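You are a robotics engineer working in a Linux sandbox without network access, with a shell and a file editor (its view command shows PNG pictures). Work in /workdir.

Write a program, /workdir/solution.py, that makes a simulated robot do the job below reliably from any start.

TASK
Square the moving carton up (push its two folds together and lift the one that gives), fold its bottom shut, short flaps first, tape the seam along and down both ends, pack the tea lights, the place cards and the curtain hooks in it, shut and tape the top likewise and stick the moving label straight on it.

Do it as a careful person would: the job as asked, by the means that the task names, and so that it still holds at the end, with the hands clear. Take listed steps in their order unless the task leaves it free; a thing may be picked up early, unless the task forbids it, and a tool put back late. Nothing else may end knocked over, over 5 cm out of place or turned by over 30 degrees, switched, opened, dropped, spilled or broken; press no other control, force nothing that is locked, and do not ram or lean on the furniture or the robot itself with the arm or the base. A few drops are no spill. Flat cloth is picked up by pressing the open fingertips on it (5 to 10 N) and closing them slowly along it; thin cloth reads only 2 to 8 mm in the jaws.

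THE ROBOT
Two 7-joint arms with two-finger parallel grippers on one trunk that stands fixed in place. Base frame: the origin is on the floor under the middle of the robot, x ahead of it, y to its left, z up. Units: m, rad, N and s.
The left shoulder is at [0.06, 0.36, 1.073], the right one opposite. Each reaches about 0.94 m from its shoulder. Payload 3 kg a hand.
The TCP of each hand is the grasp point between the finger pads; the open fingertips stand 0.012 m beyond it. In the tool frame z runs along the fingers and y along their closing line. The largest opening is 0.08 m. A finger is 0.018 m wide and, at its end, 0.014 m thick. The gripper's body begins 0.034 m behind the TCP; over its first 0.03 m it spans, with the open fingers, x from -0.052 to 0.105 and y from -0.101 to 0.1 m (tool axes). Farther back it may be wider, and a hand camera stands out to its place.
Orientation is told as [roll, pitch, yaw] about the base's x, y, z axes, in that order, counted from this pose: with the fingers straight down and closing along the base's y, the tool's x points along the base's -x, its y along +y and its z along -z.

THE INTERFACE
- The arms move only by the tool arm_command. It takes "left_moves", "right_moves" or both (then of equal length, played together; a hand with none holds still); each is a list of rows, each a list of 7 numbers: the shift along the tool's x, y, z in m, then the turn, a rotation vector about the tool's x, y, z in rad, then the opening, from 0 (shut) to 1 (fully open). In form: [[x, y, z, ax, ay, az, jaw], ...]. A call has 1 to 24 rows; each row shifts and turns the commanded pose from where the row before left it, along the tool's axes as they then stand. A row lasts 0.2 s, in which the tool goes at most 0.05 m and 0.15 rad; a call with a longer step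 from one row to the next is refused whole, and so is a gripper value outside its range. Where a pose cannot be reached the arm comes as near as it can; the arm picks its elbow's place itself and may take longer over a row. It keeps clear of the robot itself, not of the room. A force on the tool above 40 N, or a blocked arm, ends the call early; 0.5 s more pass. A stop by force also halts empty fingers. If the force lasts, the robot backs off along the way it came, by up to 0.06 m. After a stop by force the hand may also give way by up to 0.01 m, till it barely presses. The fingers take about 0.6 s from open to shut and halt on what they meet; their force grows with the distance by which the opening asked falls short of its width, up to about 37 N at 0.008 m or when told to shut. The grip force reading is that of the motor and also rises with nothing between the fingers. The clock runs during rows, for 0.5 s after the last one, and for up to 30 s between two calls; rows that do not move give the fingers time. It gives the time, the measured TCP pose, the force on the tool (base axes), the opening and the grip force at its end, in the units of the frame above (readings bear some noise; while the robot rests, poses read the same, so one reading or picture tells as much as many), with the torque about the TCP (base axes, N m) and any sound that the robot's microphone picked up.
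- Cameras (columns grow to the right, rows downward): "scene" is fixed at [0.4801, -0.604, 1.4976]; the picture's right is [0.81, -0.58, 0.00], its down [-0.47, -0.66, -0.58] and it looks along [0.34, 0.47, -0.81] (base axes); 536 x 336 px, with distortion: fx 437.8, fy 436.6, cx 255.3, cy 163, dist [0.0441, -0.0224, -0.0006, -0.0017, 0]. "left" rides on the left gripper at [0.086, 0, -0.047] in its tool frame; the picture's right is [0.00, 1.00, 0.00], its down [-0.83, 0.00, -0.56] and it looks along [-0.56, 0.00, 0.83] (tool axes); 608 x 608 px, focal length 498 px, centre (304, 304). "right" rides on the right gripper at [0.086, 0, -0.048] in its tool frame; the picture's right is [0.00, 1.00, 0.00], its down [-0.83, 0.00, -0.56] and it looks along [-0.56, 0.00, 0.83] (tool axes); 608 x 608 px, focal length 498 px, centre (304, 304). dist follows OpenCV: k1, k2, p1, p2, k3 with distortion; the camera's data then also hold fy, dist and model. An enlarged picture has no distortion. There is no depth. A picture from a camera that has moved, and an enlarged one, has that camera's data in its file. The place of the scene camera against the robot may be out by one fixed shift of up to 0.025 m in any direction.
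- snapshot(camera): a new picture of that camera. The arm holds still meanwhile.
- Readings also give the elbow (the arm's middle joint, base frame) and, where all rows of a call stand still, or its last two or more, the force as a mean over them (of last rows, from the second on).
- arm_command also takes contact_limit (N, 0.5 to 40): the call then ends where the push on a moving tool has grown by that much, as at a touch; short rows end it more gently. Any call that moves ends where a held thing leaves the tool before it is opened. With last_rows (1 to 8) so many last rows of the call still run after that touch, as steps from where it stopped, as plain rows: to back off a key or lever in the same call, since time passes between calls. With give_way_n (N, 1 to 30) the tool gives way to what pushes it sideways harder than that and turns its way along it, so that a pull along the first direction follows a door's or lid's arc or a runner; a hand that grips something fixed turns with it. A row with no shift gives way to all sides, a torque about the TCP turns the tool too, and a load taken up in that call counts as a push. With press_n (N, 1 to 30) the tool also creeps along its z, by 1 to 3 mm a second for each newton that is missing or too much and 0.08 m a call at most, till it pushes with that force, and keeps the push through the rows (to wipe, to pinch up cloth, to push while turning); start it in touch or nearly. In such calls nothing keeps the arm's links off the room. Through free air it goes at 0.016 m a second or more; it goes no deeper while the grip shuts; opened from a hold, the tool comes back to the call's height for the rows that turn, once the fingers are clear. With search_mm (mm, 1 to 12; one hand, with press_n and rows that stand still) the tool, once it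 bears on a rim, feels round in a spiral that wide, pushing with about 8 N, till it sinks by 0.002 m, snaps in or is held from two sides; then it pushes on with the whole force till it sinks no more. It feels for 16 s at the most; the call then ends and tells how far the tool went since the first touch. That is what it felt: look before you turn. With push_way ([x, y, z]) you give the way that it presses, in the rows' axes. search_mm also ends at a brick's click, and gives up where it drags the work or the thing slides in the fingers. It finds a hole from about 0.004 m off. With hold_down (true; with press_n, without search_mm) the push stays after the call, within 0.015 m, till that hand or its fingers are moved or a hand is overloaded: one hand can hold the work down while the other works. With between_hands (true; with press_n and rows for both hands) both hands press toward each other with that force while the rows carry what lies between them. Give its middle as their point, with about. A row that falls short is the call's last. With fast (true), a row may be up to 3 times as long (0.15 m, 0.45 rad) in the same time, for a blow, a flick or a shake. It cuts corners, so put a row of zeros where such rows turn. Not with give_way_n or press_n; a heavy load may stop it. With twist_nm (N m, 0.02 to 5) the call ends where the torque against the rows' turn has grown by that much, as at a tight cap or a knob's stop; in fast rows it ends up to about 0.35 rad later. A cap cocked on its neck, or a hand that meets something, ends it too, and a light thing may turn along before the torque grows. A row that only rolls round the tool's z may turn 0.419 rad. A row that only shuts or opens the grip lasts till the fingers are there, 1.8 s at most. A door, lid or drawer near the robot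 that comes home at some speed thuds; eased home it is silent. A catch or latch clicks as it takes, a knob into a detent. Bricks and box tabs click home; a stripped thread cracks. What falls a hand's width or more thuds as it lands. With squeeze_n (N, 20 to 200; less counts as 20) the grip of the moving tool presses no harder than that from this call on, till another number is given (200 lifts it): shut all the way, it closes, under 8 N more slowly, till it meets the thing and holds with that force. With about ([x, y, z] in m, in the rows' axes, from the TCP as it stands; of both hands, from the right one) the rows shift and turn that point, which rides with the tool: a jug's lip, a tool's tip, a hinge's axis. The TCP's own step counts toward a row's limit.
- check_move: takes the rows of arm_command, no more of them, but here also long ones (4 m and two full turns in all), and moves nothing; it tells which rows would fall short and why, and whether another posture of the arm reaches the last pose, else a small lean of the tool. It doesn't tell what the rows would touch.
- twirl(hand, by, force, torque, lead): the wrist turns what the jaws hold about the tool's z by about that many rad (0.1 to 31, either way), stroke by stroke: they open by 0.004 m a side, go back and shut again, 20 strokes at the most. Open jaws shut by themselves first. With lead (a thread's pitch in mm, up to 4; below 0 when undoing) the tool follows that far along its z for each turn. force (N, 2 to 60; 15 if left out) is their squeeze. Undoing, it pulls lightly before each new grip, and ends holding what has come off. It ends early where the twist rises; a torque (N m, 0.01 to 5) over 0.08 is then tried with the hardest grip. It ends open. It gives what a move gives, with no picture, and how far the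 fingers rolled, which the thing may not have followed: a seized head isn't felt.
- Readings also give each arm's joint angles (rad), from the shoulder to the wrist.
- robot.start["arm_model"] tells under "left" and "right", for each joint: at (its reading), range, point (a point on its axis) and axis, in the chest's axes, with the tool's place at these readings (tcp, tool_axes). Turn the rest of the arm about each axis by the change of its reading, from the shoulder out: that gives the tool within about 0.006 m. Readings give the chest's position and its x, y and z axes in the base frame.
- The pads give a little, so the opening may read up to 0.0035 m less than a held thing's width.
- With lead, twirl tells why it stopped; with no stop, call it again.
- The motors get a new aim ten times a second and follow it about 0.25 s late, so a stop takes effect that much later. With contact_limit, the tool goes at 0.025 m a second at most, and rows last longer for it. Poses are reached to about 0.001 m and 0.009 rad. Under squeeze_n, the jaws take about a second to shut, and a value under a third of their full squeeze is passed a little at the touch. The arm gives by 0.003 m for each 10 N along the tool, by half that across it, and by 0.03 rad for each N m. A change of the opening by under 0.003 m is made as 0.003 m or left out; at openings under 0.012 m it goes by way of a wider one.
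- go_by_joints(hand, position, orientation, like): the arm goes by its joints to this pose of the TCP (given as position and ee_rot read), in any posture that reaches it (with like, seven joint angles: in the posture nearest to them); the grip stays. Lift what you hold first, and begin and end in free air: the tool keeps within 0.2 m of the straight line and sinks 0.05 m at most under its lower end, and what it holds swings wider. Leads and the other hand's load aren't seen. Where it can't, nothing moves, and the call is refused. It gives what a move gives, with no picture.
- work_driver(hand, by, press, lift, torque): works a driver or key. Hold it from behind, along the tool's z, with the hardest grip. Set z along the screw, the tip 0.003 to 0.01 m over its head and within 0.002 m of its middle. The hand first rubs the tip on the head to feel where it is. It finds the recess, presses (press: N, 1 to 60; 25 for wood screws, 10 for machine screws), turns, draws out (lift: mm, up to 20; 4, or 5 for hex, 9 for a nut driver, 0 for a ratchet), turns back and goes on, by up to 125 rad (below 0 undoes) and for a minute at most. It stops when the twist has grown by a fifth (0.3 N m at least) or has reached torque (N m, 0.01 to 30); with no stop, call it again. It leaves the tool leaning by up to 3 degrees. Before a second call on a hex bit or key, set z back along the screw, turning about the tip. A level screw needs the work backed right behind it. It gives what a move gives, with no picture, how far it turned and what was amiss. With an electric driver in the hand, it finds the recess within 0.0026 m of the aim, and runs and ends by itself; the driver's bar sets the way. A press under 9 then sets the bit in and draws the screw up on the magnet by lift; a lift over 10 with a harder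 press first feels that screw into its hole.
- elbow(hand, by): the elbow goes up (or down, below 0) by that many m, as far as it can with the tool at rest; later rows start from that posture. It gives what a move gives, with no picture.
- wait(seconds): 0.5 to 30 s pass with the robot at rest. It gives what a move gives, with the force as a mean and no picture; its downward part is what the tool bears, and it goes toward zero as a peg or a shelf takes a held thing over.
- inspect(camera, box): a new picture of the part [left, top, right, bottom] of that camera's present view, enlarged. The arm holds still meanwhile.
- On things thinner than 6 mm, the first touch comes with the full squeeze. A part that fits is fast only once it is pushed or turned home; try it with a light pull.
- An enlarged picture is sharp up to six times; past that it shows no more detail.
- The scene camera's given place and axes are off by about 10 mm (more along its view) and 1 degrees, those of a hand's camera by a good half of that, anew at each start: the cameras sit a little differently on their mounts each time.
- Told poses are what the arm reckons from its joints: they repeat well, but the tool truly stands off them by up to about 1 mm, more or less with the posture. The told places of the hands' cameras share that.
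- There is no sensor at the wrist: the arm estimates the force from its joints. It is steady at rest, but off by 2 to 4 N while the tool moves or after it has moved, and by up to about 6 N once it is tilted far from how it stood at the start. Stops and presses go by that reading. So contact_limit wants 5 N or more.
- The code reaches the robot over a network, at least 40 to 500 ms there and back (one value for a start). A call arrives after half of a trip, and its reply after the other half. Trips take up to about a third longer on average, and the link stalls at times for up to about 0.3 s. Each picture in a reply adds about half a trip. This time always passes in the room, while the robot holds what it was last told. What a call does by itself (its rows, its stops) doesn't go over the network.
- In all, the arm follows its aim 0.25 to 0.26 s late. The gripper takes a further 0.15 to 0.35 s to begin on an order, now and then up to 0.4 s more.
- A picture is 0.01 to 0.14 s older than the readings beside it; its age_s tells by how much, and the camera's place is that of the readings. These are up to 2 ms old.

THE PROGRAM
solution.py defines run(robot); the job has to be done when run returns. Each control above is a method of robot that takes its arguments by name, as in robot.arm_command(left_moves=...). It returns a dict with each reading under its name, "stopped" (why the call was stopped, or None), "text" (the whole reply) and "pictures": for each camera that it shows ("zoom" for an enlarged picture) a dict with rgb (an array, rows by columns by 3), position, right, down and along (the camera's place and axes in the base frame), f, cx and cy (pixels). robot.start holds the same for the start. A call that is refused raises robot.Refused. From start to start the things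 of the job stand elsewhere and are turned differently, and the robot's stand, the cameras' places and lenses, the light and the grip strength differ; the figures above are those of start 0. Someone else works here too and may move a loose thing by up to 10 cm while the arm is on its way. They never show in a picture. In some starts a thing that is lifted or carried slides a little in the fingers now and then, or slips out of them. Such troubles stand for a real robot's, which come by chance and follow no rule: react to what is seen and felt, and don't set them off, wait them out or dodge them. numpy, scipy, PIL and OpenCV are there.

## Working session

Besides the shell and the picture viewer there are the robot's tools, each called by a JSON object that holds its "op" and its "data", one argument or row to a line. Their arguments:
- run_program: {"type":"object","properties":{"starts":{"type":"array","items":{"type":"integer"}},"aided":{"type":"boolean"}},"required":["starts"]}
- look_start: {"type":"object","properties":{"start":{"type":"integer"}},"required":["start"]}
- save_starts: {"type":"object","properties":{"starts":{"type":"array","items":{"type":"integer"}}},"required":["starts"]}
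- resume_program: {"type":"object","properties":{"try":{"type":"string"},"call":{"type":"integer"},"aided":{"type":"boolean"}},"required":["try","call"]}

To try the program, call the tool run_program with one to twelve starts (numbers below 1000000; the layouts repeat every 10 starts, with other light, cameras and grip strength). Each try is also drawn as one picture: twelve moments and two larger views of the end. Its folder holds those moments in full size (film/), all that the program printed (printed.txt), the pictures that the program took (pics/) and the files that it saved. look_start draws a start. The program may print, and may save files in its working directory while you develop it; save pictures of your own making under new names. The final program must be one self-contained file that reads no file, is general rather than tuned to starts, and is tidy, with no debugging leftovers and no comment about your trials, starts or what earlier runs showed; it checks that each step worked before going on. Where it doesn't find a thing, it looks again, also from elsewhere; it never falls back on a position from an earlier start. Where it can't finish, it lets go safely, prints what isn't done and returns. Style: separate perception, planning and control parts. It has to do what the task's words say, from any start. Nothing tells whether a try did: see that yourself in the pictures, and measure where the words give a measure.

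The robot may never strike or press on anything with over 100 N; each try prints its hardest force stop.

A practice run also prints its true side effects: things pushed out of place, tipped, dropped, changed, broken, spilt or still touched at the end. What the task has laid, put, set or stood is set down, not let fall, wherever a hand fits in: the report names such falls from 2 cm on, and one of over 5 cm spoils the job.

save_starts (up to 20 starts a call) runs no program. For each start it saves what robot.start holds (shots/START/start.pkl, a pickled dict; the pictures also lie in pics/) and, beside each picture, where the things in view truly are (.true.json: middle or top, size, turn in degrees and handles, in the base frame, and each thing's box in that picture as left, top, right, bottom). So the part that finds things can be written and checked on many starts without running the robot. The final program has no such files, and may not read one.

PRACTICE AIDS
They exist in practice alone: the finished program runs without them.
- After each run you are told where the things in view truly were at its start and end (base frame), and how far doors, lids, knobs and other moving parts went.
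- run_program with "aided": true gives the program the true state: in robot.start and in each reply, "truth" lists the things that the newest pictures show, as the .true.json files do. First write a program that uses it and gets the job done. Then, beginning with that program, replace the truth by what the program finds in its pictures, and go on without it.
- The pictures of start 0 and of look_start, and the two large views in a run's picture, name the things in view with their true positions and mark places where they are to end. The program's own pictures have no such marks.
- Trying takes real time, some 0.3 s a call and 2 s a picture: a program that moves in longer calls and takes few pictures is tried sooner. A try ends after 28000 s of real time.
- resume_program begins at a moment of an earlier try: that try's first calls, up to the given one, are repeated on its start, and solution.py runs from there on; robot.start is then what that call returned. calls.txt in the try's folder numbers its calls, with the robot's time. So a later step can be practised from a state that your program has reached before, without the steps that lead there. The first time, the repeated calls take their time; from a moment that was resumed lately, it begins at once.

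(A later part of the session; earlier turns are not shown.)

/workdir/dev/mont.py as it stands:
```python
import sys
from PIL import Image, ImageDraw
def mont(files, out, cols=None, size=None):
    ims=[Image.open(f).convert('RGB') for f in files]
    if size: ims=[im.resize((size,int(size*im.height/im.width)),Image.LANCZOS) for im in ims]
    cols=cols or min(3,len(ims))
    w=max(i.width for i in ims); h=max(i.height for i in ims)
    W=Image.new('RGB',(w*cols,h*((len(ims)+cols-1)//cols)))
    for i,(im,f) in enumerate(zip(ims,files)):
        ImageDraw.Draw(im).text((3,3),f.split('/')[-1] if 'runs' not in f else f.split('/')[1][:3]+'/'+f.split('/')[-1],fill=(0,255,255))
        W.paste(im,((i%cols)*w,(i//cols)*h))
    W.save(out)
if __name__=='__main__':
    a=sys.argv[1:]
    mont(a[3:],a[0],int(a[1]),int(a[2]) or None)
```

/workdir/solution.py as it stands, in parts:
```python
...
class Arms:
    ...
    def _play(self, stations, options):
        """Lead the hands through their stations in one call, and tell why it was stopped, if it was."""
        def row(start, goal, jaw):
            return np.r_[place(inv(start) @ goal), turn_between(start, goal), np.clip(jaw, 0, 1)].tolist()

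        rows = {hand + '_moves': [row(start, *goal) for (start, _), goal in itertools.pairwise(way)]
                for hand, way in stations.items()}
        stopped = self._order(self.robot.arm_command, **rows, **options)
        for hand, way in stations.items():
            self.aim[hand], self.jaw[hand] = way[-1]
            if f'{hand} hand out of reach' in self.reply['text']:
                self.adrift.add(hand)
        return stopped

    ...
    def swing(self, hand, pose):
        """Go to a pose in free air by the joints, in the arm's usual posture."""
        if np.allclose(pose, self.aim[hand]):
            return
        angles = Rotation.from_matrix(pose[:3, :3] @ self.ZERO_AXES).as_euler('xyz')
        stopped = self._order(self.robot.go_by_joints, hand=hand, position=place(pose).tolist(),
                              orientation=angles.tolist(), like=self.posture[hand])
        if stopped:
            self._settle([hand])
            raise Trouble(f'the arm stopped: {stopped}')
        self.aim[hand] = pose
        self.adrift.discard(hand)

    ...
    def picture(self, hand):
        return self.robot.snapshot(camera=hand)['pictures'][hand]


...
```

{"op": "run_program", "data": {
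  "starts": [174,170,171,172,173,175,177,178]
}}

```text
start 174: the program ran to its end; ended at 1205 s after 443 calls; force stops 0; side effects: none; picture: runs/136_start174/film.png
truly, at the start (base frame, m): moving carton middle [0.797, -0.275, 0.742], turned -94.0 degrees; tea lights middle [0.705, -0.086, 0.77], turned -3.0 degrees; moving carton inside top [0.752, -0.272, 0.823], turned -94.0 degrees; place cards middle [0.674, 0.031, 0.764], turned -89.0 degrees; curtain hooks middle [0.759, 0.034, 0.766], turned -80.0 degrees; moving label middle [0.893, -0.003, 0.824], turned -85.0 degrees; moving carton back bottom flap middle [0.695, -0.428, 0.751], turned to 0.0 degrees (shut 90.0, open 0.0); moving carton right bottom flap middle [0.697, -0.459, 0.745], turned to -0.0 degrees (shut 90.0, open 0.0); moving carton front bottom flap middle [0.705, -0.269, 0.742], turned to 0.0 degrees (shut 90.0, open 0.0); moving carton left bottom flap middle [0.711, -0.239, 0.748], turned to 0.0 degrees (shut 90.0, open 0.0); moving carton back wall middle [0.786, -0.435, 0.751], turned to 178.0 degrees (shut 90.0, open 0.0); black felt board middle [0.812, -0.001, 0.744], turned -85.0 degrees; moving carton left wall middle [0.799, -0.245, 0.748], turned to 2.0 degrees (shut 90.0, open 0.0); moving carton back top flap middle [0.877, -0.441, 0.751], turned to 0.0 degrees (shut 90.0, open 0.0)
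truly, at the end (base frame, m): moving carton middle [0.673, -0.198, 0.792], turned -3.0 degrees; moving label middle [0.672, -0.24, 0.845], turned -94.0 degrees; moving carton back top flap middle [0.667, -0.321, 0.843], turned to 90.0 degrees (shut 90.0, open 0.0); moving carton front top flap middle [0.671, -0.238, 0.843], turned to 90.2 degrees (shut 90.0, open 0.0); moving carton left top flap middle [0.598, -0.276, 0.839], turned to 89.9 degrees (shut 90.0, open 0.0)
truly, parts that move: moving carton back bottom flap turns from 90 (shut) to 0 (open) degrees: 0 at the start, -6 to 90.3 on the way, 90 at the end; moving carton right bottom flap turns from 90 (shut) to 0 (open) degrees: -0 at the start, -0 to 96.9 on the way, 89.7 at the end; moving carton front bottom flap turns from 90 (shut) to 0 (open) degrees: 0 at the start, 0 to 90.3 on the way, 90 at the end; moving carton left bottom flap turns from 90 (shut) to 0 (open) degrees: 0 at the start, 0 to 97.5 on the way, 89.7 at the end; moving carton back wall turns from 90 (shut) to 0 (open) degrees: 178 at the start, 45 to 178 on the way, 90.2 at the end; moving carton left wall turns from 90 (shut) to 0 (open) degrees: 2 at the start, 2 to 135 on the way, 89.8 at the end; moving carton back top flap turns from 90 (shut) to 0 (open) degrees: 0 at the start, -59.3 to 90.3 on the way, 90 at the end; moving carton front top flap turns from 90 (shut) to 0 (open) degrees: 0 at the start, -57.9 to 90.3 on the way, 90.2 at the end
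Could not pack the curtain hooks: the arm stopped: stopped in row 4 (right hand): the held thing left the tool; the commanded pose is now the measured one
The carton is packed, taped and labelled.

start 170: the program ran to its end; ended at 575 s after 243 calls; force stops 0; side effects: none; picture: runs/136_start170/film.png
truly, at the start (base frame, m): moving carton middle [0.738, -0.127, 0.742], turned -94.0 degrees; tea lights middle [0.657, 0.07, 0.77], turned -7.0 degrees; moving carton inside top [0.693, -0.124, 0.823], turned -94.0 degrees; place cards middle [0.636, 0.19, 0.764], turned -93.0 degrees; curtain hooks middle [0.721, 0.186, 0.766], turned -84.0 degrees; moving label middle [0.851, 0.138, 0.824], turned -89.0 degrees; moving carton back bottom flap middle [0.637, -0.28, 0.751], turned to 0.0 degrees (shut 90.0, open 0.0); moving carton back wall middle [0.728, -0.286, 0.751], turned to 178.0 degrees (shut 90.0, open 0.0); moving carton front bottom flap middle [0.647, -0.121, 0.742], turned to 0.0 degrees (shut 90.0, open 0.0); moving carton left bottom flap middle [0.652, -0.091, 0.748], turned to 0.0 degrees (shut 90.0, open 0.0); moving carton back top flap middle [0.819, -0.292, 0.751], turned to 0.0 degrees (shut 90.0, open 0.0); black felt board middle [0.771, 0.147, 0.744], turned -89.0 degrees; moving carton left wall middle [0.74, -0.096, 0.748], turned to 2.0 degrees (shut 90.0, open 0.0); red tape gun middle [0.749, -0.506, 0.769], turned -11.0 degrees; moving carton front top flap middle [0.829, -0.132, 0.742], turned to 0.0 degrees (shut 90.0, open 0.0); moving carton left top flap middle [0.827, -0.102, 0.748], turned to 0.0 degrees (shut 90.0, open 0.0)
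truly, at the end (base frame, m): moving carton middle [0.657, -0.139, 0.871], turned 178.0 degrees; tea lights middle [0.657, 0.07, 0.77], turned -7.0 degrees; place cards middle [0.636, 0.19, 0.764], turned -93.0 degrees; curtain hooks middle [0.721, 0.186, 0.766], turned -84.0 degrees; moving label middle [0.851, 0.138, 0.824], turned -89.0 degrees; moving carton back bottom flap middle [0.646, -0.27, 0.947], turned to 52.0 degrees (shut 90.0, open 0.0); moving carton front bottom flap middle [0.656, -0.171, 0.947], turned to 52.7 degrees (shut 90.0, open 0.0); moving carton right bottom flap middle [0.58, -0.219, 0.919], turned to 88.7 degrees (shut 90.0, open 0.0); moving carton back wall middle [0.644, -0.302, 0.871], turned to 92.1 degrees (shut 90.0, open 0.0); moving carton left bottom flap middle [0.722, -0.222, 0.919], turned to 88.7 degrees (shut 90.0, open 0.0); moving carton right wall middle [0.539, -0.216, 0.871], turned to 87.9 degrees (shut 90.0, open 0.0); moving carton left wall middle [0.762, -0.225, 0.871], turned to 87.9 degrees (shut 90.0, open 0.0)
truly, parts that move: moving carton back bottom flap turns from 90 (shut) to 0 (open) degrees: 0 at the start, -5.9 to 90.2 on the way, 52 at the end; moving carton back wall turns from 90 (shut) to 0 (open) degrees: 178 at the start, 45 to 178 on the way, 92.1 at the end; moving carton front bottom flap turns from 90 (shut) to 0 (open) degrees: 0 at the start, -1 to 90.2 on the way, 52.7 at the end; moving carton left bottom flap turns from 90 (shut) to 0 (open) degrees: 0 at the start, 0 to 98.3 on the way, 88.7 at the end; moving carton back top flap turns from 90 (shut) to 0 (open) degrees: 0 at the start, -0.2 to 4.1 on the way, 1.2 at the end; moving carton left wall turns from 90 (shut) to 0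 (open) degrees: 2 at the start, 2 to 135 on the way, 87.9 at the end; moving carton front top flap turns from 90 (shut) to 0 (open) degrees: 0 at the start, -0.6 to 1.5 on the way, 1.4 at the end; moving carton left top flap turns from 90 (shut) to 0 (open) degrees: 0 at the start, 0 to 1 on the way, 1 at the end
Could not tape the bottom: the arm stopped: stopped in row 8 (right hand): the held thing left the tool; the commanded pose is now the measured one
Could not tape the bottom: the tape gun cannot be seen
Could not tape the bottom: the tape gun cannot be seen
Could not tape the bottom: the tape gun cannot be seen
Could not tape the bottom: the tape gun cannot be seen
Could not tape the bottom: the tape gun cannot be seen
Not done: tape the bottom; lay the tape gun aside; turn the carton over; spread the long flaps; pack the tea lights; pack the place cards; pack the curtain hooks; fold the far short top flap; fold the near short top flap; catch the short top flaps under a long one; fold the long top flaps; tape the top; put the tape gun back; stick the label on

start 171: the program ran to its end; ended at 1093 s after 430 calls; force stops 0; side effects: none; picture: runs/136_start171/film.png
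truly, at the start (base frame, m): moving carton middle [0.736, -0.14, 0.742], turned -93.0 degrees; tea lights middle [0.671, 0.053, 0.77], turned -6.0 degrees; moving carton inside top [0.691, -0.138, 0.823], turned -93.0 degrees; place cards middle [0.647, 0.172, 0.764], turned -92.0 degrees; curtain hooks middle [0.732, 0.171, 0.766], turned -83.0 degrees; moving label middle [0.864, 0.126, 0.824], turned -88.0 degrees; moving carton back bottom flap middle [0.636, -0.295, 0.751], turned to 0.0 degrees (shut 90.0, open 0.0); moving carton front bottom flap middle [0.645, -0.135, 0.742], turned to 0.0 degrees (shut 90.0, open 0.0); moving carton left bottom flap middle [0.65, -0.105, 0.748], turned to 0.0 degrees (shut 90.0, open 0.0); moving carton right bottom flap middle [0.639, -0.325, 0.745], turned to -0.0 degrees (shut 90.0, open 0.0); moving carton back wall middle [0.727, -0.3, 0.751], turned to 178.0 degrees (shut 90.0, open 0.0); moving carton left wall middle [0.738, -0.11, 0.748], turned to 2.0 degrees (shut 90.0, open 0.0); black felt board middle [0.783, 0.133, 0.744], turned -88.0 degrees; moving carton back top flap middle [0.819, -0.305, 0.751], turned to 0.0 degrees (shut 90.0, open 0.0); label feeder middle [0.89, 0.127, 0.786], turned -88.0 degrees; moving carton left top flap middle [0.825, -0.115, 0.748], turned to 0.0 degrees (shut 90.0, open 0.0)
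truly, at the end (base frame, m): moving carton middle [0.661, -0.142, 0.792], turned 0.0 degrees; moving label middle [0.666, -0.185, 0.845], turned -90.0 degrees; moving carton back top flap middle [0.655, -0.265, 0.843], turned to 90.0 degrees (shut 90.0, open 0.0); moving carton left top flap middle [0.586, -0.225, 0.839], turned to 89.9 degrees (shut 90.0, open 0.0); moving carton front top flap middle [0.661, -0.183, 0.843], turned to 90.2 degrees (shut 90.0, open 0.0)
truly, parts that move: moving carton back bottom flap turns from 90 (shut) to 0 (open) degrees: 0 at the start, -6 to 90.3 on the way, 90 at the end; moving carton front bottom flap turns from 90 (shut) to 0 (open) degrees: 0 at the start, -0.1 to 90.3 on the way, 90 at the end; moving carton left bottom flap turns from 90 (shut) to 0 (open) degrees: 0 at the start, 0 to 97.6 on the way, 89.7 at the end; moving carton right bottom flap turns from 90 (shut) to 0 (open) degrees: -0 at the start, -0 to 96.9 on the way, 89.7 at the end; moving carton back wall turns from 90 (shut) to 0 (open) degrees: 178 at the start, 45 to 178 on the way, 88 at the end; moving carton left wall turns from 90 (shut) to 0 (open) degrees: 2 at the start, 2 to 135 on the way, 92 at the end; moving carton back top flap turns from 90 (shut) to 0 (open) degrees: 0 at the start, -59.4 to 90.3 on the way, 90 at the end; moving carton left top flap turns from 90 (shut) to 0 (open) degrees: 0 at the start, 0 to 96.9 on the way, 89.9 at the end
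Could not tape the top: the gun has slid too far in the fingers
The carton is packed, taped and labelled.

start 172: the program ran to its end; ended at 1254 s after 443 calls; force stops 0; side effects: none; picture: runs/136_start172/film.png
truly, at the start (base frame, m): moving carton middle [0.755, -0.23, 0.742], turned -90.0 degrees; tea lights middle [0.65, -0.03, 0.77], turned -8.0 degrees; moving carton inside top [0.71, -0.23, 0.823], turned -90.0 degrees; place cards middle [0.63, 0.09, 0.764], turned -94.0 degrees; curtain hooks middle [0.715, 0.085, 0.766], turned -85.0 degrees; moving label middle [0.845, 0.035, 0.824], turned -90.0 degrees; moving carton back bottom flap middle [0.664, -0.39, 0.751], turned to 0.0 degrees (shut 90.0, open 0.0); moving carton right bottom flap middle [0.667, -0.42, 0.745], turned to -0.0 degrees (shut 90.0, open 0.0); moving carton front bottom flap middle [0.664, -0.23, 0.742], turned to 0.0 degrees (shut 90.0, open 0.0); moving carton left bottom flap middle [0.667, -0.2, 0.748], turned to 0.0 degrees (shut 90.0, open 0.0); moving carton back wall middle [0.755, -0.39, 0.751], turned to 178.0 degrees (shut 90.0, open 0.0); moving carton left wall middle [0.755, -0.2, 0.748], turned to 2.0 degrees (shut 90.0, open 0.0); black felt board middle [0.765, 0.045, 0.744], turned -90.0 degrees; moving carton back top flap middle [0.846, -0.39, 0.751], turned to 0.0 degrees (shut 90.0, open 0.0); moving carton front top flap middle [0.846, -0.23, 0.742], turned to 0.0 degrees (shut 90.0, open 0.0); moving carton left top flap middle [0.842, -0.2, 0.748], turned to 0.0 degrees (shut 90.0, open 0.0)
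truly, at the end (base frame, m): moving carton middle [0.656, -0.164, 0.792], turned -2.0 degrees; moving label middle [0.654, -0.206, 0.845], turned -93.0 degrees; moving carton left top flap middle [0.578, -0.244, 0.839], turned to 89.9 degrees (shut 90.0, open 0.0); moving carton back top flap middle [0.645, -0.287, 0.843], turned to 90.0 degrees (shut 90.0, open 0.0); moving carton front top flap middle [0.654, -0.205, 0.843], turned to 90.2 degrees (shut 90.0, open 0.0)
truly, parts that move: moving carton back bottom flap turns from 90 (shut) to 0 (open) degrees: 0 at the start, -4.4 to 90.3 on the way, 90 at the end; moving carton right bottom flap turns from 90 (shut) to 0 (open) degrees: -0 at the start, -0 to 98.3 on the way, 89.7 at the end; moving carton front bottom flap turns from 90 (shut) to 0 (open) degrees: 0 at the start, -0.4 to 90.3 on the way, 90 at the end; moving carton left bottom flap turns from 90 (shut) to 0 (open) degrees: 0 at the start, 0 to 99.3 on the way, 89.7 at the end; moving carton back wall turns from 90 (shut) to 0 (open) degrees: 178 at the start, 45 to 178 on the way, 88.1 at the end; moving carton left wall turns from 90 (shut) to 0 (open) degrees: 2 at the start, 2 to 135.1 on the way, 91.9 at the end; moving carton back top flap turns from 90 (shut) to 0 (open) degrees: 0 at the start, -59.8 to 90.3 on the way, 90 at the end; moving carton front top flap turns from 90 (shut) to 0 (open) degrees: 0 at the start, -58.6 to 90.3 on the way, 90.2 at the end
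Could not pack the tea lights: something is in the way of the hand
The carton is packed, taped and labelled.

start 173: the program ran to its end; ended at 1112 s after 426 calls; force stops 0; side effects: none; picture: runs/136_start173/film.png
truly, at the start (base frame, m): moving carton middle [0.714, -0.177, 0.742], turned -83.0 degrees; tea lights middle [0.664, 0.078, 0.77], turned -12.0 degrees; moving carton inside top [0.67, -0.183, 0.823], turned -83.0 degrees; place cards middle [0.652, 0.199, 0.764], turned -98.0 degrees; curtain hooks middle [0.736, 0.189, 0.766], turned -89.0 degrees; moving label middle [0.863, 0.13, 0.824], turned -94.0 degrees; black felt board middle [0.784, 0.145, 0.744], turned -94.0 degrees; moving carton left bottom flap middle [0.624, -0.158, 0.748], turned to 0.0 degrees (shut 90.0, open 0.0); moving carton front bottom flap middle [0.624, -0.188, 0.742], turned to 0.0 degrees (shut 90.0, open 0.0); moving carton back bottom flap middle [0.642, -0.347, 0.751], turned to 0.0 degrees (shut 90.0, open 0.0); label feeder middle [0.889, 0.128, 0.786], turned -94.0 degrees; moving carton right bottom flap middle [0.65, -0.376, 0.745], turned to -0.0 degrees (shut 90.0, open 0.0); moving carton left wall middle [0.711, -0.147, 0.748], turned to 2.0 degrees (shut 90.0, open 0.0); moving carton back wall middle [0.733, -0.336, 0.751], turned to 178.0 degrees (shut 90.0, open 0.0); moving carton right wall middle [0.737, -0.366, 0.745], turned to 2.0 degrees (shut 90.0, open 0.0); moving carton left top flap middle [0.798, -0.137, 0.748], turned to 0.0 degrees (shut 90.0, open 0.0)
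truly, at the end (base frame, m): moving carton middle [0.662, -0.142, 0.792], turned -1.0 degrees; moving label middle [0.666, -0.185, 0.845], turned -91.0 degrees; moving carton back top flap middle [0.659, -0.265, 0.843], turned to 90.0 degrees (shut 90.0, open 0.0); moving carton left top flap middle [0.589, -0.222, 0.839], turned to 89.9 degrees (shut 90.0, open 0.0); moving carton front top flap middle [0.661, -0.183, 0.843], turned to 90.2 degrees (shut 90.0, open 0.0)
truly, parts that move: moving carton left bottom flap turns from 90 (shut) to 0 (open) degrees: 0 at the start, 0 to 97.8 on the way, 89.7 at the end; moving carton front bottom flap turns from 90 (shut) to 0 (open) degrees: 0 at the start, 0 to 90.3 on the way, 90 at the end; moving carton back bottom flap turns from 90 (shut) to 0 (open) degrees: 0 at the start, -5.7 to 90.3 on the way, 90 at the end; moving carton right bottom flap turns from 90 (shut) to 0 (open) degrees: -0 at the start, -0 to 97.5 on the way, 89.7 at the end; moving carton left wall turns from 90 (shut) to 0 (open) degrees: 2 at the start, 2 to 135 on the way, 89.9 at the end; moving carton back wall turns from 90 (shut) to 0 (open) degrees: 178 at the start, 45 to 178 on the way, 90.1 at the end; moving carton right wall turns from 90 (shut) to 0 (open) degrees: 2 at the start, 2 to 135 on the way, 89.9 at the end; moving carton left top flap turns from 90 (shut) to 0 (open) degrees: 0 at the start, 0 to 97.2 on the way, 89.9 at the end
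Could not pack the curtain hooks: the robot refused: it found no way there; nothing moved
The carton is packed, taped and labelled.

start 175: the program ran to its end; ended at 1215 s after 444 calls; force stops 0; side effects: none; picture: runs/136_start175/film.png
truly, at the start (base frame, m): moving carton middle [0.721, -0.08, 0.742], turned -79.0 degrees; tea lights middle [0.681, 0.113, 0.77], turned -5.0 degrees; moving carton inside top [0.678, -0.089, 0.823], turned -79.0 degrees; place cards middle [0.655, 0.232, 0.764], turned -91.0 degrees; curtain hooks middle [0.74, 0.232, 0.766], turned -82.0 degrees; moving label middle [0.872, 0.188, 0.824], turned -87.0 degrees; moving carton back bottom flap middle [0.662, -0.255, 0.751], turned to 0.0 degrees (shut 90.0, open 0.0); moving carton right bottom flap middle [0.671, -0.283, 0.745], turned to -0.0 degrees (shut 90.0, open 0.0); moving carton back wall middle [0.752, -0.237, 0.751], turned to 178.0 degrees (shut 90.0, open 0.0); moving carton right wall middle [0.757, -0.267, 0.745], turned to 2.0 degrees (shut 90.0, open 0.0); moving carton front bottom flap middle [0.632, -0.098, 0.742], turned to 0.0 degrees (shut 90.0, open 0.0); moving carton left bottom flap middle [0.63, -0.067, 0.748], turned to 0.0 degrees (shut 90.0, open 0.0); moving carton left wall middle [0.716, -0.051, 0.748], turned to 2.0 degrees (shut 90.0, open 0.0); moving carton back top flap middle [0.841, -0.22, 0.751], turned to 0.0 degrees (shut 90.0, open 0.0); red tape gun middle [0.749, -0.439, 0.769], turned -24.0 degrees; moving carton right top flap middle [0.843, -0.25, 0.745], turned to -0.0 degrees (shut 90.0, open 0.0)
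truly, at the end (base frame, m): moving carton middle [0.665, -0.141, 0.792], turned 0.0 degrees; moving label middle [0.666, -0.184, 0.845], turned -91.0 degrees; moving carton back top flap middle [0.658, -0.264, 0.843], turned to 90.0 degrees (shut 90.0, open 0.0); moving carton left top flap middle [0.59, -0.224, 0.839], turned to 89.9 degrees (shut 90.0, open 0.0); moving carton front top flap middle [0.664, -0.182, 0.843], turned to 90.2 degrees (shut 90.0, open 0.0)
truly, parts that move: moving carton back bottom flap turns from 90 (shut) to 0 (open) degrees: 0 at the start, -5.5 to 90.3 on the way, 90 at the end; moving carton right bottom flap turns from 90 (shut) to 0 (open) degrees: -0 at the start, -0 to 97 on the way, 89.7 at the end; moving carton back wall turns from 90 (shut) to 0 (open) degrees: 178 at the start, 45 to 178 on the way, 88 at the end; moving carton right wall turns from 90 (shut) to 0 (open) degrees: 2 at the start, 2 to 135 on the way, 92 at the end; moving carton front bottom flap turns from 90 (shut) to 0 (open) degrees: 0 at the start, 0 to 90.3 on the way, 90 at the end; moving carton left bottom flap turns from 90 (shut) to 0 (open) degrees: 0 at the start, 0 to 98.1 on the way, 89.7 at the end; moving carton left wall turns from 90 (shut) to 0 (open) degrees: 2 at the start, 2 to 135 on the way, 92 at the end; moving carton back top flap turns from 90 (shut) to 0 (open) degrees: 0 at the start, -59.4 to 90.3 on the way, 90 at the end
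Could not pack the tea lights: the fingers missed the tea lights
The carton is packed, taped and labelled.

start 177: the program ran to its end; ended at 1235 s after 449 calls; force stops 0; side effects: none; picture: runs/136_start177/film.png
truly, at the start (base frame, m): moving carton middle [0.733, -0.238, 0.742], turned -98.0 degrees; tea lights middle [0.66, -0.034, 0.77], turned -4.0 degrees; moving carton inside top [0.689, -0.232, 0.823], turned -98.0 degrees; place cards middle [0.632, 0.084, 0.764], turned -90.0 degrees; curtain hooks middle [0.718, 0.085, 0.766], turned -81.0 degrees; moving label middle [0.851, 0.044, 0.824], turned -86.0 degrees; moving carton back bottom flap middle [0.621, -0.383, 0.751], turned to 0.0 degrees (shut 90.0, open 0.0); moving carton front bottom flap middle [0.643, -0.225, 0.742], turned to 0.0 degrees (shut 90.0, open 0.0); moving carton left bottom flap middle [0.651, -0.196, 0.748], turned to 0.0 degrees (shut 90.0, open 0.0); moving carton right bottom flap middle [0.62, -0.414, 0.745], turned to -0.0 degrees (shut 90.0, open 0.0); moving carton back wall middle [0.711, -0.396, 0.751], turned to 178.0 degrees (shut 90.0, open 0.0); black felt board middle [0.77, 0.049, 0.744], turned -86.0 degrees; moving carton left wall middle [0.737, -0.208, 0.748], turned to 2.0 degrees (shut 90.0, open 0.0); label feeder middle [0.877, 0.046, 0.786], turned -86.0 degrees; moving carton back top flap middle [0.802, -0.409, 0.751], turned to 0.0 degrees (shut 90.0, open 0.0); moving carton front top flap middle [0.824, -0.25, 0.742], turned to 0.0 degrees (shut 90.0, open 0.0)
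truly, at the end (base frame, m): moving carton middle [0.647, -0.18, 0.792], turned -2.0 degrees; moving label middle [0.65, -0.222, 0.845], turned -92.0 degrees; moving carton back top flap middle [0.642, -0.303, 0.843], turned to 90.0 degrees (shut 90.0, open 0.0); moving carton front top flap middle [0.645, -0.221, 0.843], turned to 90.2 degrees (shut 90.0, open 0.0); moving carton left top flap middle [0.573, -0.259, 0.839], turned to 89.9 degrees (shut 90.0, open 0.0)
truly, parts that move: moving carton back bottom flap turns from 90 (shut) to 0 (open) degrees: 0 at the start, -5.8 to 90.3 on the way, 90 at the end; moving carton front bottom flap turns from 90 (shut) to 0 (open) degrees: 0 at the start, 0 to 90.3 on the way, 90 at the end; moving carton left bottom flap turns from 90 (shut) to 0 (open) degrees: 0 at the start, 0 to 97.6 on the way, 89.7 at the end; moving carton right bottom flap turns from 90 (shut) to 0 (open) degrees: -0 at the start, -0 to 97.3 on the way, 89.7 at the end; moving carton back wall turns from 90 (shut) to 0 (open) degrees: 178 at the start, 45 to 178 on the way, 90.2 at the end; moving carton left wall turns from 90 (shut) to 0 (open) degrees: 2 at the start, 2 to 135 on the way, 89.8 at the end; moving carton back top flap turns from 90 (shut) to 0 (open) degrees: 0 at the start, -60.5 to 90.3 on the way, 90 at the end; moving carton front top flap turns from 90 (shut) to 0 (open) degrees: 0 at the start, -57.7 to 90.3 on the way, 90.2 at the end
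Could not pack the place cards: something is in the way of the hand
The carton is packed, taped and labelled.

start 178: the program ran to its end; ended at 1217 s after 405 calls; force stops 0; side effects: none; picture: runs/136_start178/film.png
truly, at the start (base frame, m): moving carton middle [0.71, -0.219, 0.742], turned -95.0 degrees; tea lights middle [0.635, 0.021, 0.77], turned -7.0 degrees; moving carton inside top [0.666, -0.215, 0.823], turned -95.0 degrees; place cards middle [0.614, 0.14, 0.764], turned -93.0 degrees; curtain hooks middle [0.699, 0.136, 0.766], turned -84.0 degrees; moving label middle [0.83, 0.088, 0.824], turned -89.0 degrees; moving carton front bottom flap middle [0.619, -0.211, 0.742], turned to 0.0 degrees (shut 90.0, open 0.0); moving carton left bottom flap middle [0.626, -0.181, 0.748], turned to 0.0 degrees (shut 90.0, open 0.0); moving carton back bottom flap middle [0.606, -0.37, 0.751], turned to 0.0 degrees (shut 90.0, open 0.0); moving carton right bottom flap middle [0.607, -0.4, 0.745], turned to -0.0 degrees (shut 90.0, open 0.0); moving carton left wall middle [0.713, -0.188, 0.748], turned to 2.0 degrees (shut 90.0, open 0.0); moving carton back wall middle [0.697, -0.378, 0.751], turned to 178.0 degrees (shut 90.0, open 0.0); black felt board middle [0.749, 0.097, 0.744], turned -89.0 degrees; moving carton right wall middle [0.694, -0.408, 0.745], turned to 2.0 degrees (shut 90.0, open 0.0); label feeder middle [0.856, 0.088, 0.786], turned -89.0 degrees; moving carton left top flap middle [0.8, -0.196, 0.748], turned to 0.0 degrees (shut 90.0, open 0.0)
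truly, at the end (base frame, m): moving carton middle [0.662, -0.14, 0.792], turned 0.0 degrees; moving label middle [0.668, -0.182, 0.845], turned -90.0 degrees; moving carton front top flap middle [0.662, -0.181, 0.843], turned to 90.2 degrees (shut 90.0, open 0.0); moving carton left top flap middle [0.594, -0.22, 0.839], turned to 89.9 degrees (shut 90.0, open 0.0); moving carton back top flap middle [0.668, -0.263, 0.843], turned to 90.0 degrees (shut 90.0, open 0.0)
truly, parts that move: moving carton front bottom flap turns from 90 (shut) to 0 (open) degrees: 0 at the start, -0.8 to 90.3 on the way, 90 at the end; moving carton left bottom flap turns from 90 (shut) to 0 (open) degrees: 0 at the start, 0 to 97 on the way, 89.7 at the end; moving carton back bottom flap turns from 90 (shut) to 0 (open) degrees: 0 at the start, -4.9 to 90.3 on the way, 90 at the end; moving carton right bottom flap turns from 90 (shut) to 0 (open) degrees: -0 at the start, -0 to 96.6 on the way, 89.7 at the end; moving carton left wall turns from 90 (shut) to 0 (open) degrees: 2 at the start, 2 to 135 on the way, 87.7 at the end; moving carton back wall turns from 90 (shut) to 0 (open) degrees: 178 at the start, 45 to 178 on the way, 92.3 at the end; moving carton right wall turns from 90 (shut) to 0 (open) degrees: 2 at the start, 2 to 135 on the way, 87.7 at the end; moving carton left top flap turns from 90 (shut) to 0 (open) degrees: 0 at the start, 0 to 98 on the way, 89.9 at the end
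The carton is packed, taped and labelled.
```

```bash
cd /workdir; cmp solution.py dev/final_136.py && echo same; sed -n 128,200p runs/136_start170/calls.txt | sed 's/arm_command/A/; s/go_by_joints/J/; s/snapshot/S/; s/ s / /' | tr '\n' '|'; echo; ls runs/136_start170/pics | grep png | sed -n 36,80p | tr '\n' ' '
```

```text
same
128 362.3 S|129 364.7 A|130 367.3 A|131 369.4 A|132 370.9 A|133 373.2 A|134 376.6 A|135 379.8 A|136 381.7 A|137 383.0 J|138 383.2 S|139 384.8 J|140 384.9 S|141 388.6 A|142 393.1 A|143 395.7 A|144 398.4 A|145 400.5 A|146 401.7 A|147 403.4 A|148 404.2 A|149 407.8 J|150 410.4 J|151 410.5 S|152 410.7 S|153 414.1 A|154 417.0 J|155 417.1 S|156 419.6 J|157 419.7 S|158 421.9 J|159 422.0 S|160 424.5 J|161 424.6 S|162 432.3 A|163 433.5 A|164 435.4 A|165 436.6 A|166 437.4 A|167 438.3 A|168 442.1 J|169 443.0 J|170 443.1 S|171 443.3 S|172 446.6 A|173 449.5 J|174 449.6 S|175 452.1 J|176 452.2 S|177 454.7 J|178 454.9 S|179 458.1 J|180 458.2 S|181 465.8 A|182 467.1 A|183 469.6 A|184 471.0 A|185 471.9 A|186 472.7 A|187 476.6 J|188 477.6 J|189 477.7 S|190 477.9 S|191 481.0 A|192 483.8 J|193 484.0 S|194 485.9 J|195 486.0 S|196 488.1 J|197 488.2 S|198 491.4 J|199 491.5 S|200 500.8 A|
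131_right.png 139_left.png 140_right.png 153_left.png 154_right.png 158_right.png 169_left.png 171_left.png 183_left.png 184_right.png 187_right.png 189_right.png 191_right.png 193_right.png 203_left.png 204_right.png 208_right.png 210_right.png 212_right.png 214_right.png 224_left.png 225_right.png 228_right.png 230_right.png 232_right.png 234_right.png 244_left.png 245_right.png 248_right.png 250_right.png 252_right.png 254_right.png 264_left.png 265_right.png 268_right.png 270_right.png 272_right.png 274_right.png 
```

View /workdir/runs/136_start170/film.png

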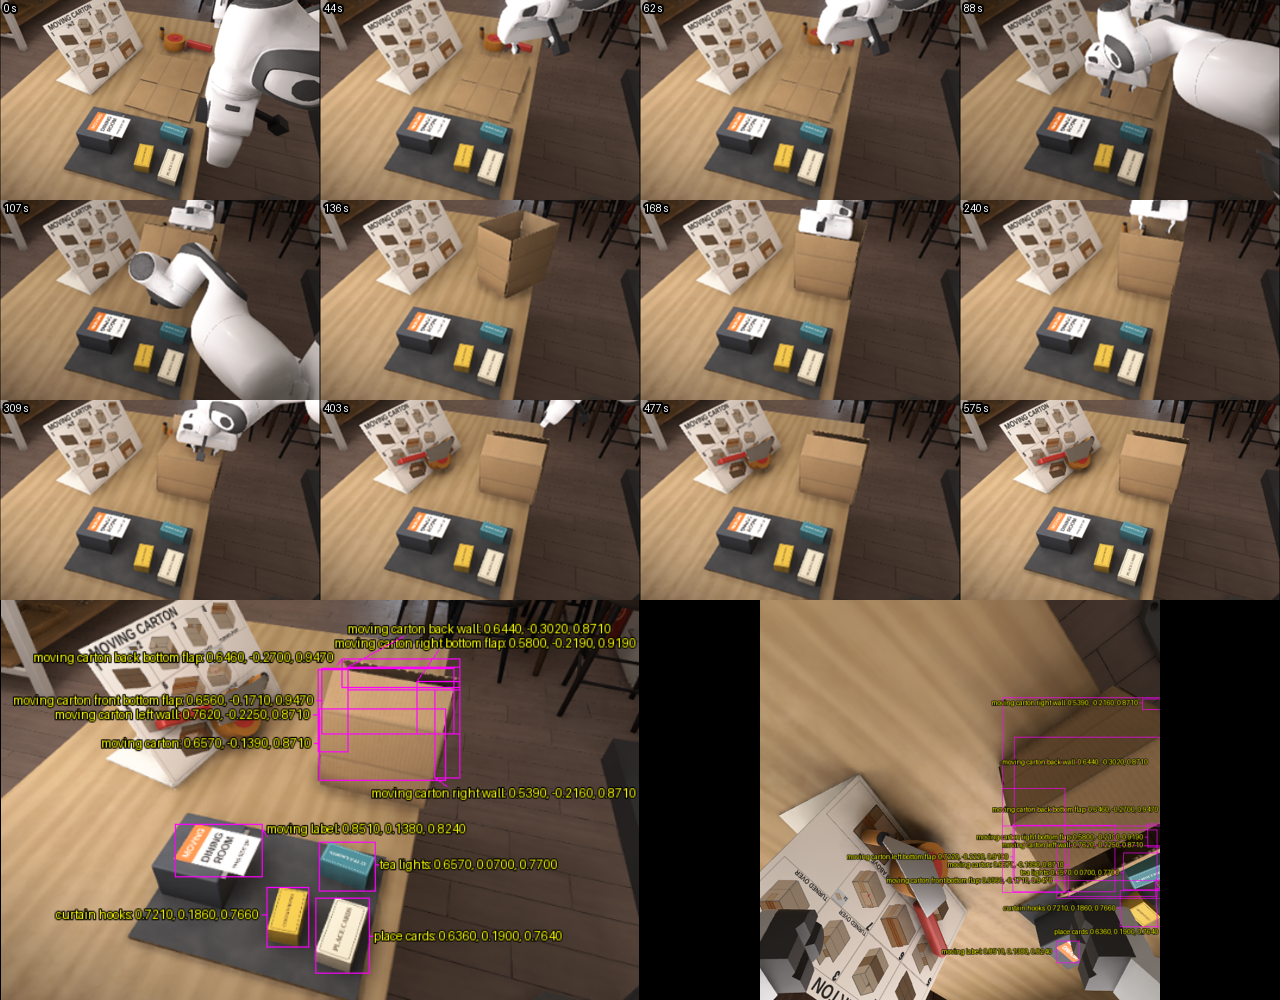

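```bash
cd /workdir && export OMP_NUM_THREADS=1; f() { sed -n $2p runs/$1/calls.txt | sed 's/arm_command/A/; s/go_by_joints/J/; s/snapshot/S/; s/ s / /' | tr '\n' '|'; echo; }; f 134_start165 128,165; f 134_start166 128,158; f 136_start173 128,158; grep -h "left the tool" runs/1[0-9][0-9]_*/printed.txt | grep -i "tape\|gun" | cut -c1-90 | sort | uniq -c; P=runs/136_start170/pics; python3 dev/mont.py v/a.png 3 500 $P/169_left.png $P/171_left.png $P/183_left.png $P/184_right.png $P/193_right.png $P/274_right.png; for s in 174 171 172 173 175 177 178; do ls runs/136_start$s/pics/*left.png | tail -1; done | xargs python3 dev/mont.py v/b.png 4 400
```

```text
128 363.9 S|129 366.1 A|130 368.7 A|131 371.1 A|132 372.6 A|133 374.7 A|134 376.5 A|135 377.7 A|136 378.5 A|137 380.1 A|138 382.8 J|139 383.7 J|140 383.8 S|141 383.9 S|142 387.6 A|143 390.3 J|144 390.4 S|145 392.9 J|146 392.9 S|147 394.2 J|148 394.3 S|149 397.3 J|150 397.4 S|151 407.4 J|152 407.5 S|153 409.9 A|154 410.7 J|155 410.8 S|156 413.2 A|157 415.8 A|158 418.0 A|159 419.4 A|160 424.1 A|161 429.4 A|162 434.9 A|163 440.3 A|164 445.7 A|165 447.3 A|
128 371.5 A|129 375.6 A|130 378.9 J|131 381.6 J|132 381.8 S|133 382.0 S|134 385.7 A|135 388.9 J|136 389.0 S|137 391.3 A|138 394.0 A|139 396.1 A|140 397.5 A|141 399.7 A|142 403.2 A|143 406.7 A|144 408.5 A|145 410.0 J|146 410.2 S|147 411.8 J|148 412.0 S|149 415.7 A|150 420.2 A|151 422.2 A|152 424.3 A|153 425.6 A|154 429.2 A|155 434.7 A|156 436.8 A|157 439.3 J|158 439.5 S|
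128 368.5 S|129 370.9 A|130 373.6 A|131 375.6 A|132 377.1 A|133 380.1 A|134 383.5 A|135 387.5 A|136 389.6 A|137 390.9 J|138 391.1 S|139 392.7 J|140 392.8 S|141 396.4 A|142 400.9 A|143 403.1 A|144 405.2 A|145 406.4 A|146 410.1 A|147 415.5 A|148 417.6 A|149 420.2 J|150 420.3 S|151 423.2 A|152 425.4 A|153 428.7 A|154 431.9 A|155 437.0 A|156 441.5 A|157 445.8 A|158 449.6 A|
      1 Could not lay the tape gun aside: the arm stopped: stopped in row 5 (right hand): the held
      1 Could not put the tape gun back: the arm stopped: stopped in row 9 (right hand): the held 
      1 Could not tape the bottom: the arm stopped: stopped in row 7 (right hand): the held thing 
      2 Could not tape the bottom: the arm stopped: stopped in row 8 (right hand): the held thing 
      1 Could not tape the top: the arm stopped: stopped in row 10 (right hand): the held thing le
      1 Could not tape the top: the arm stopped: stopped in row 4 (right hand): the held thing lef
```

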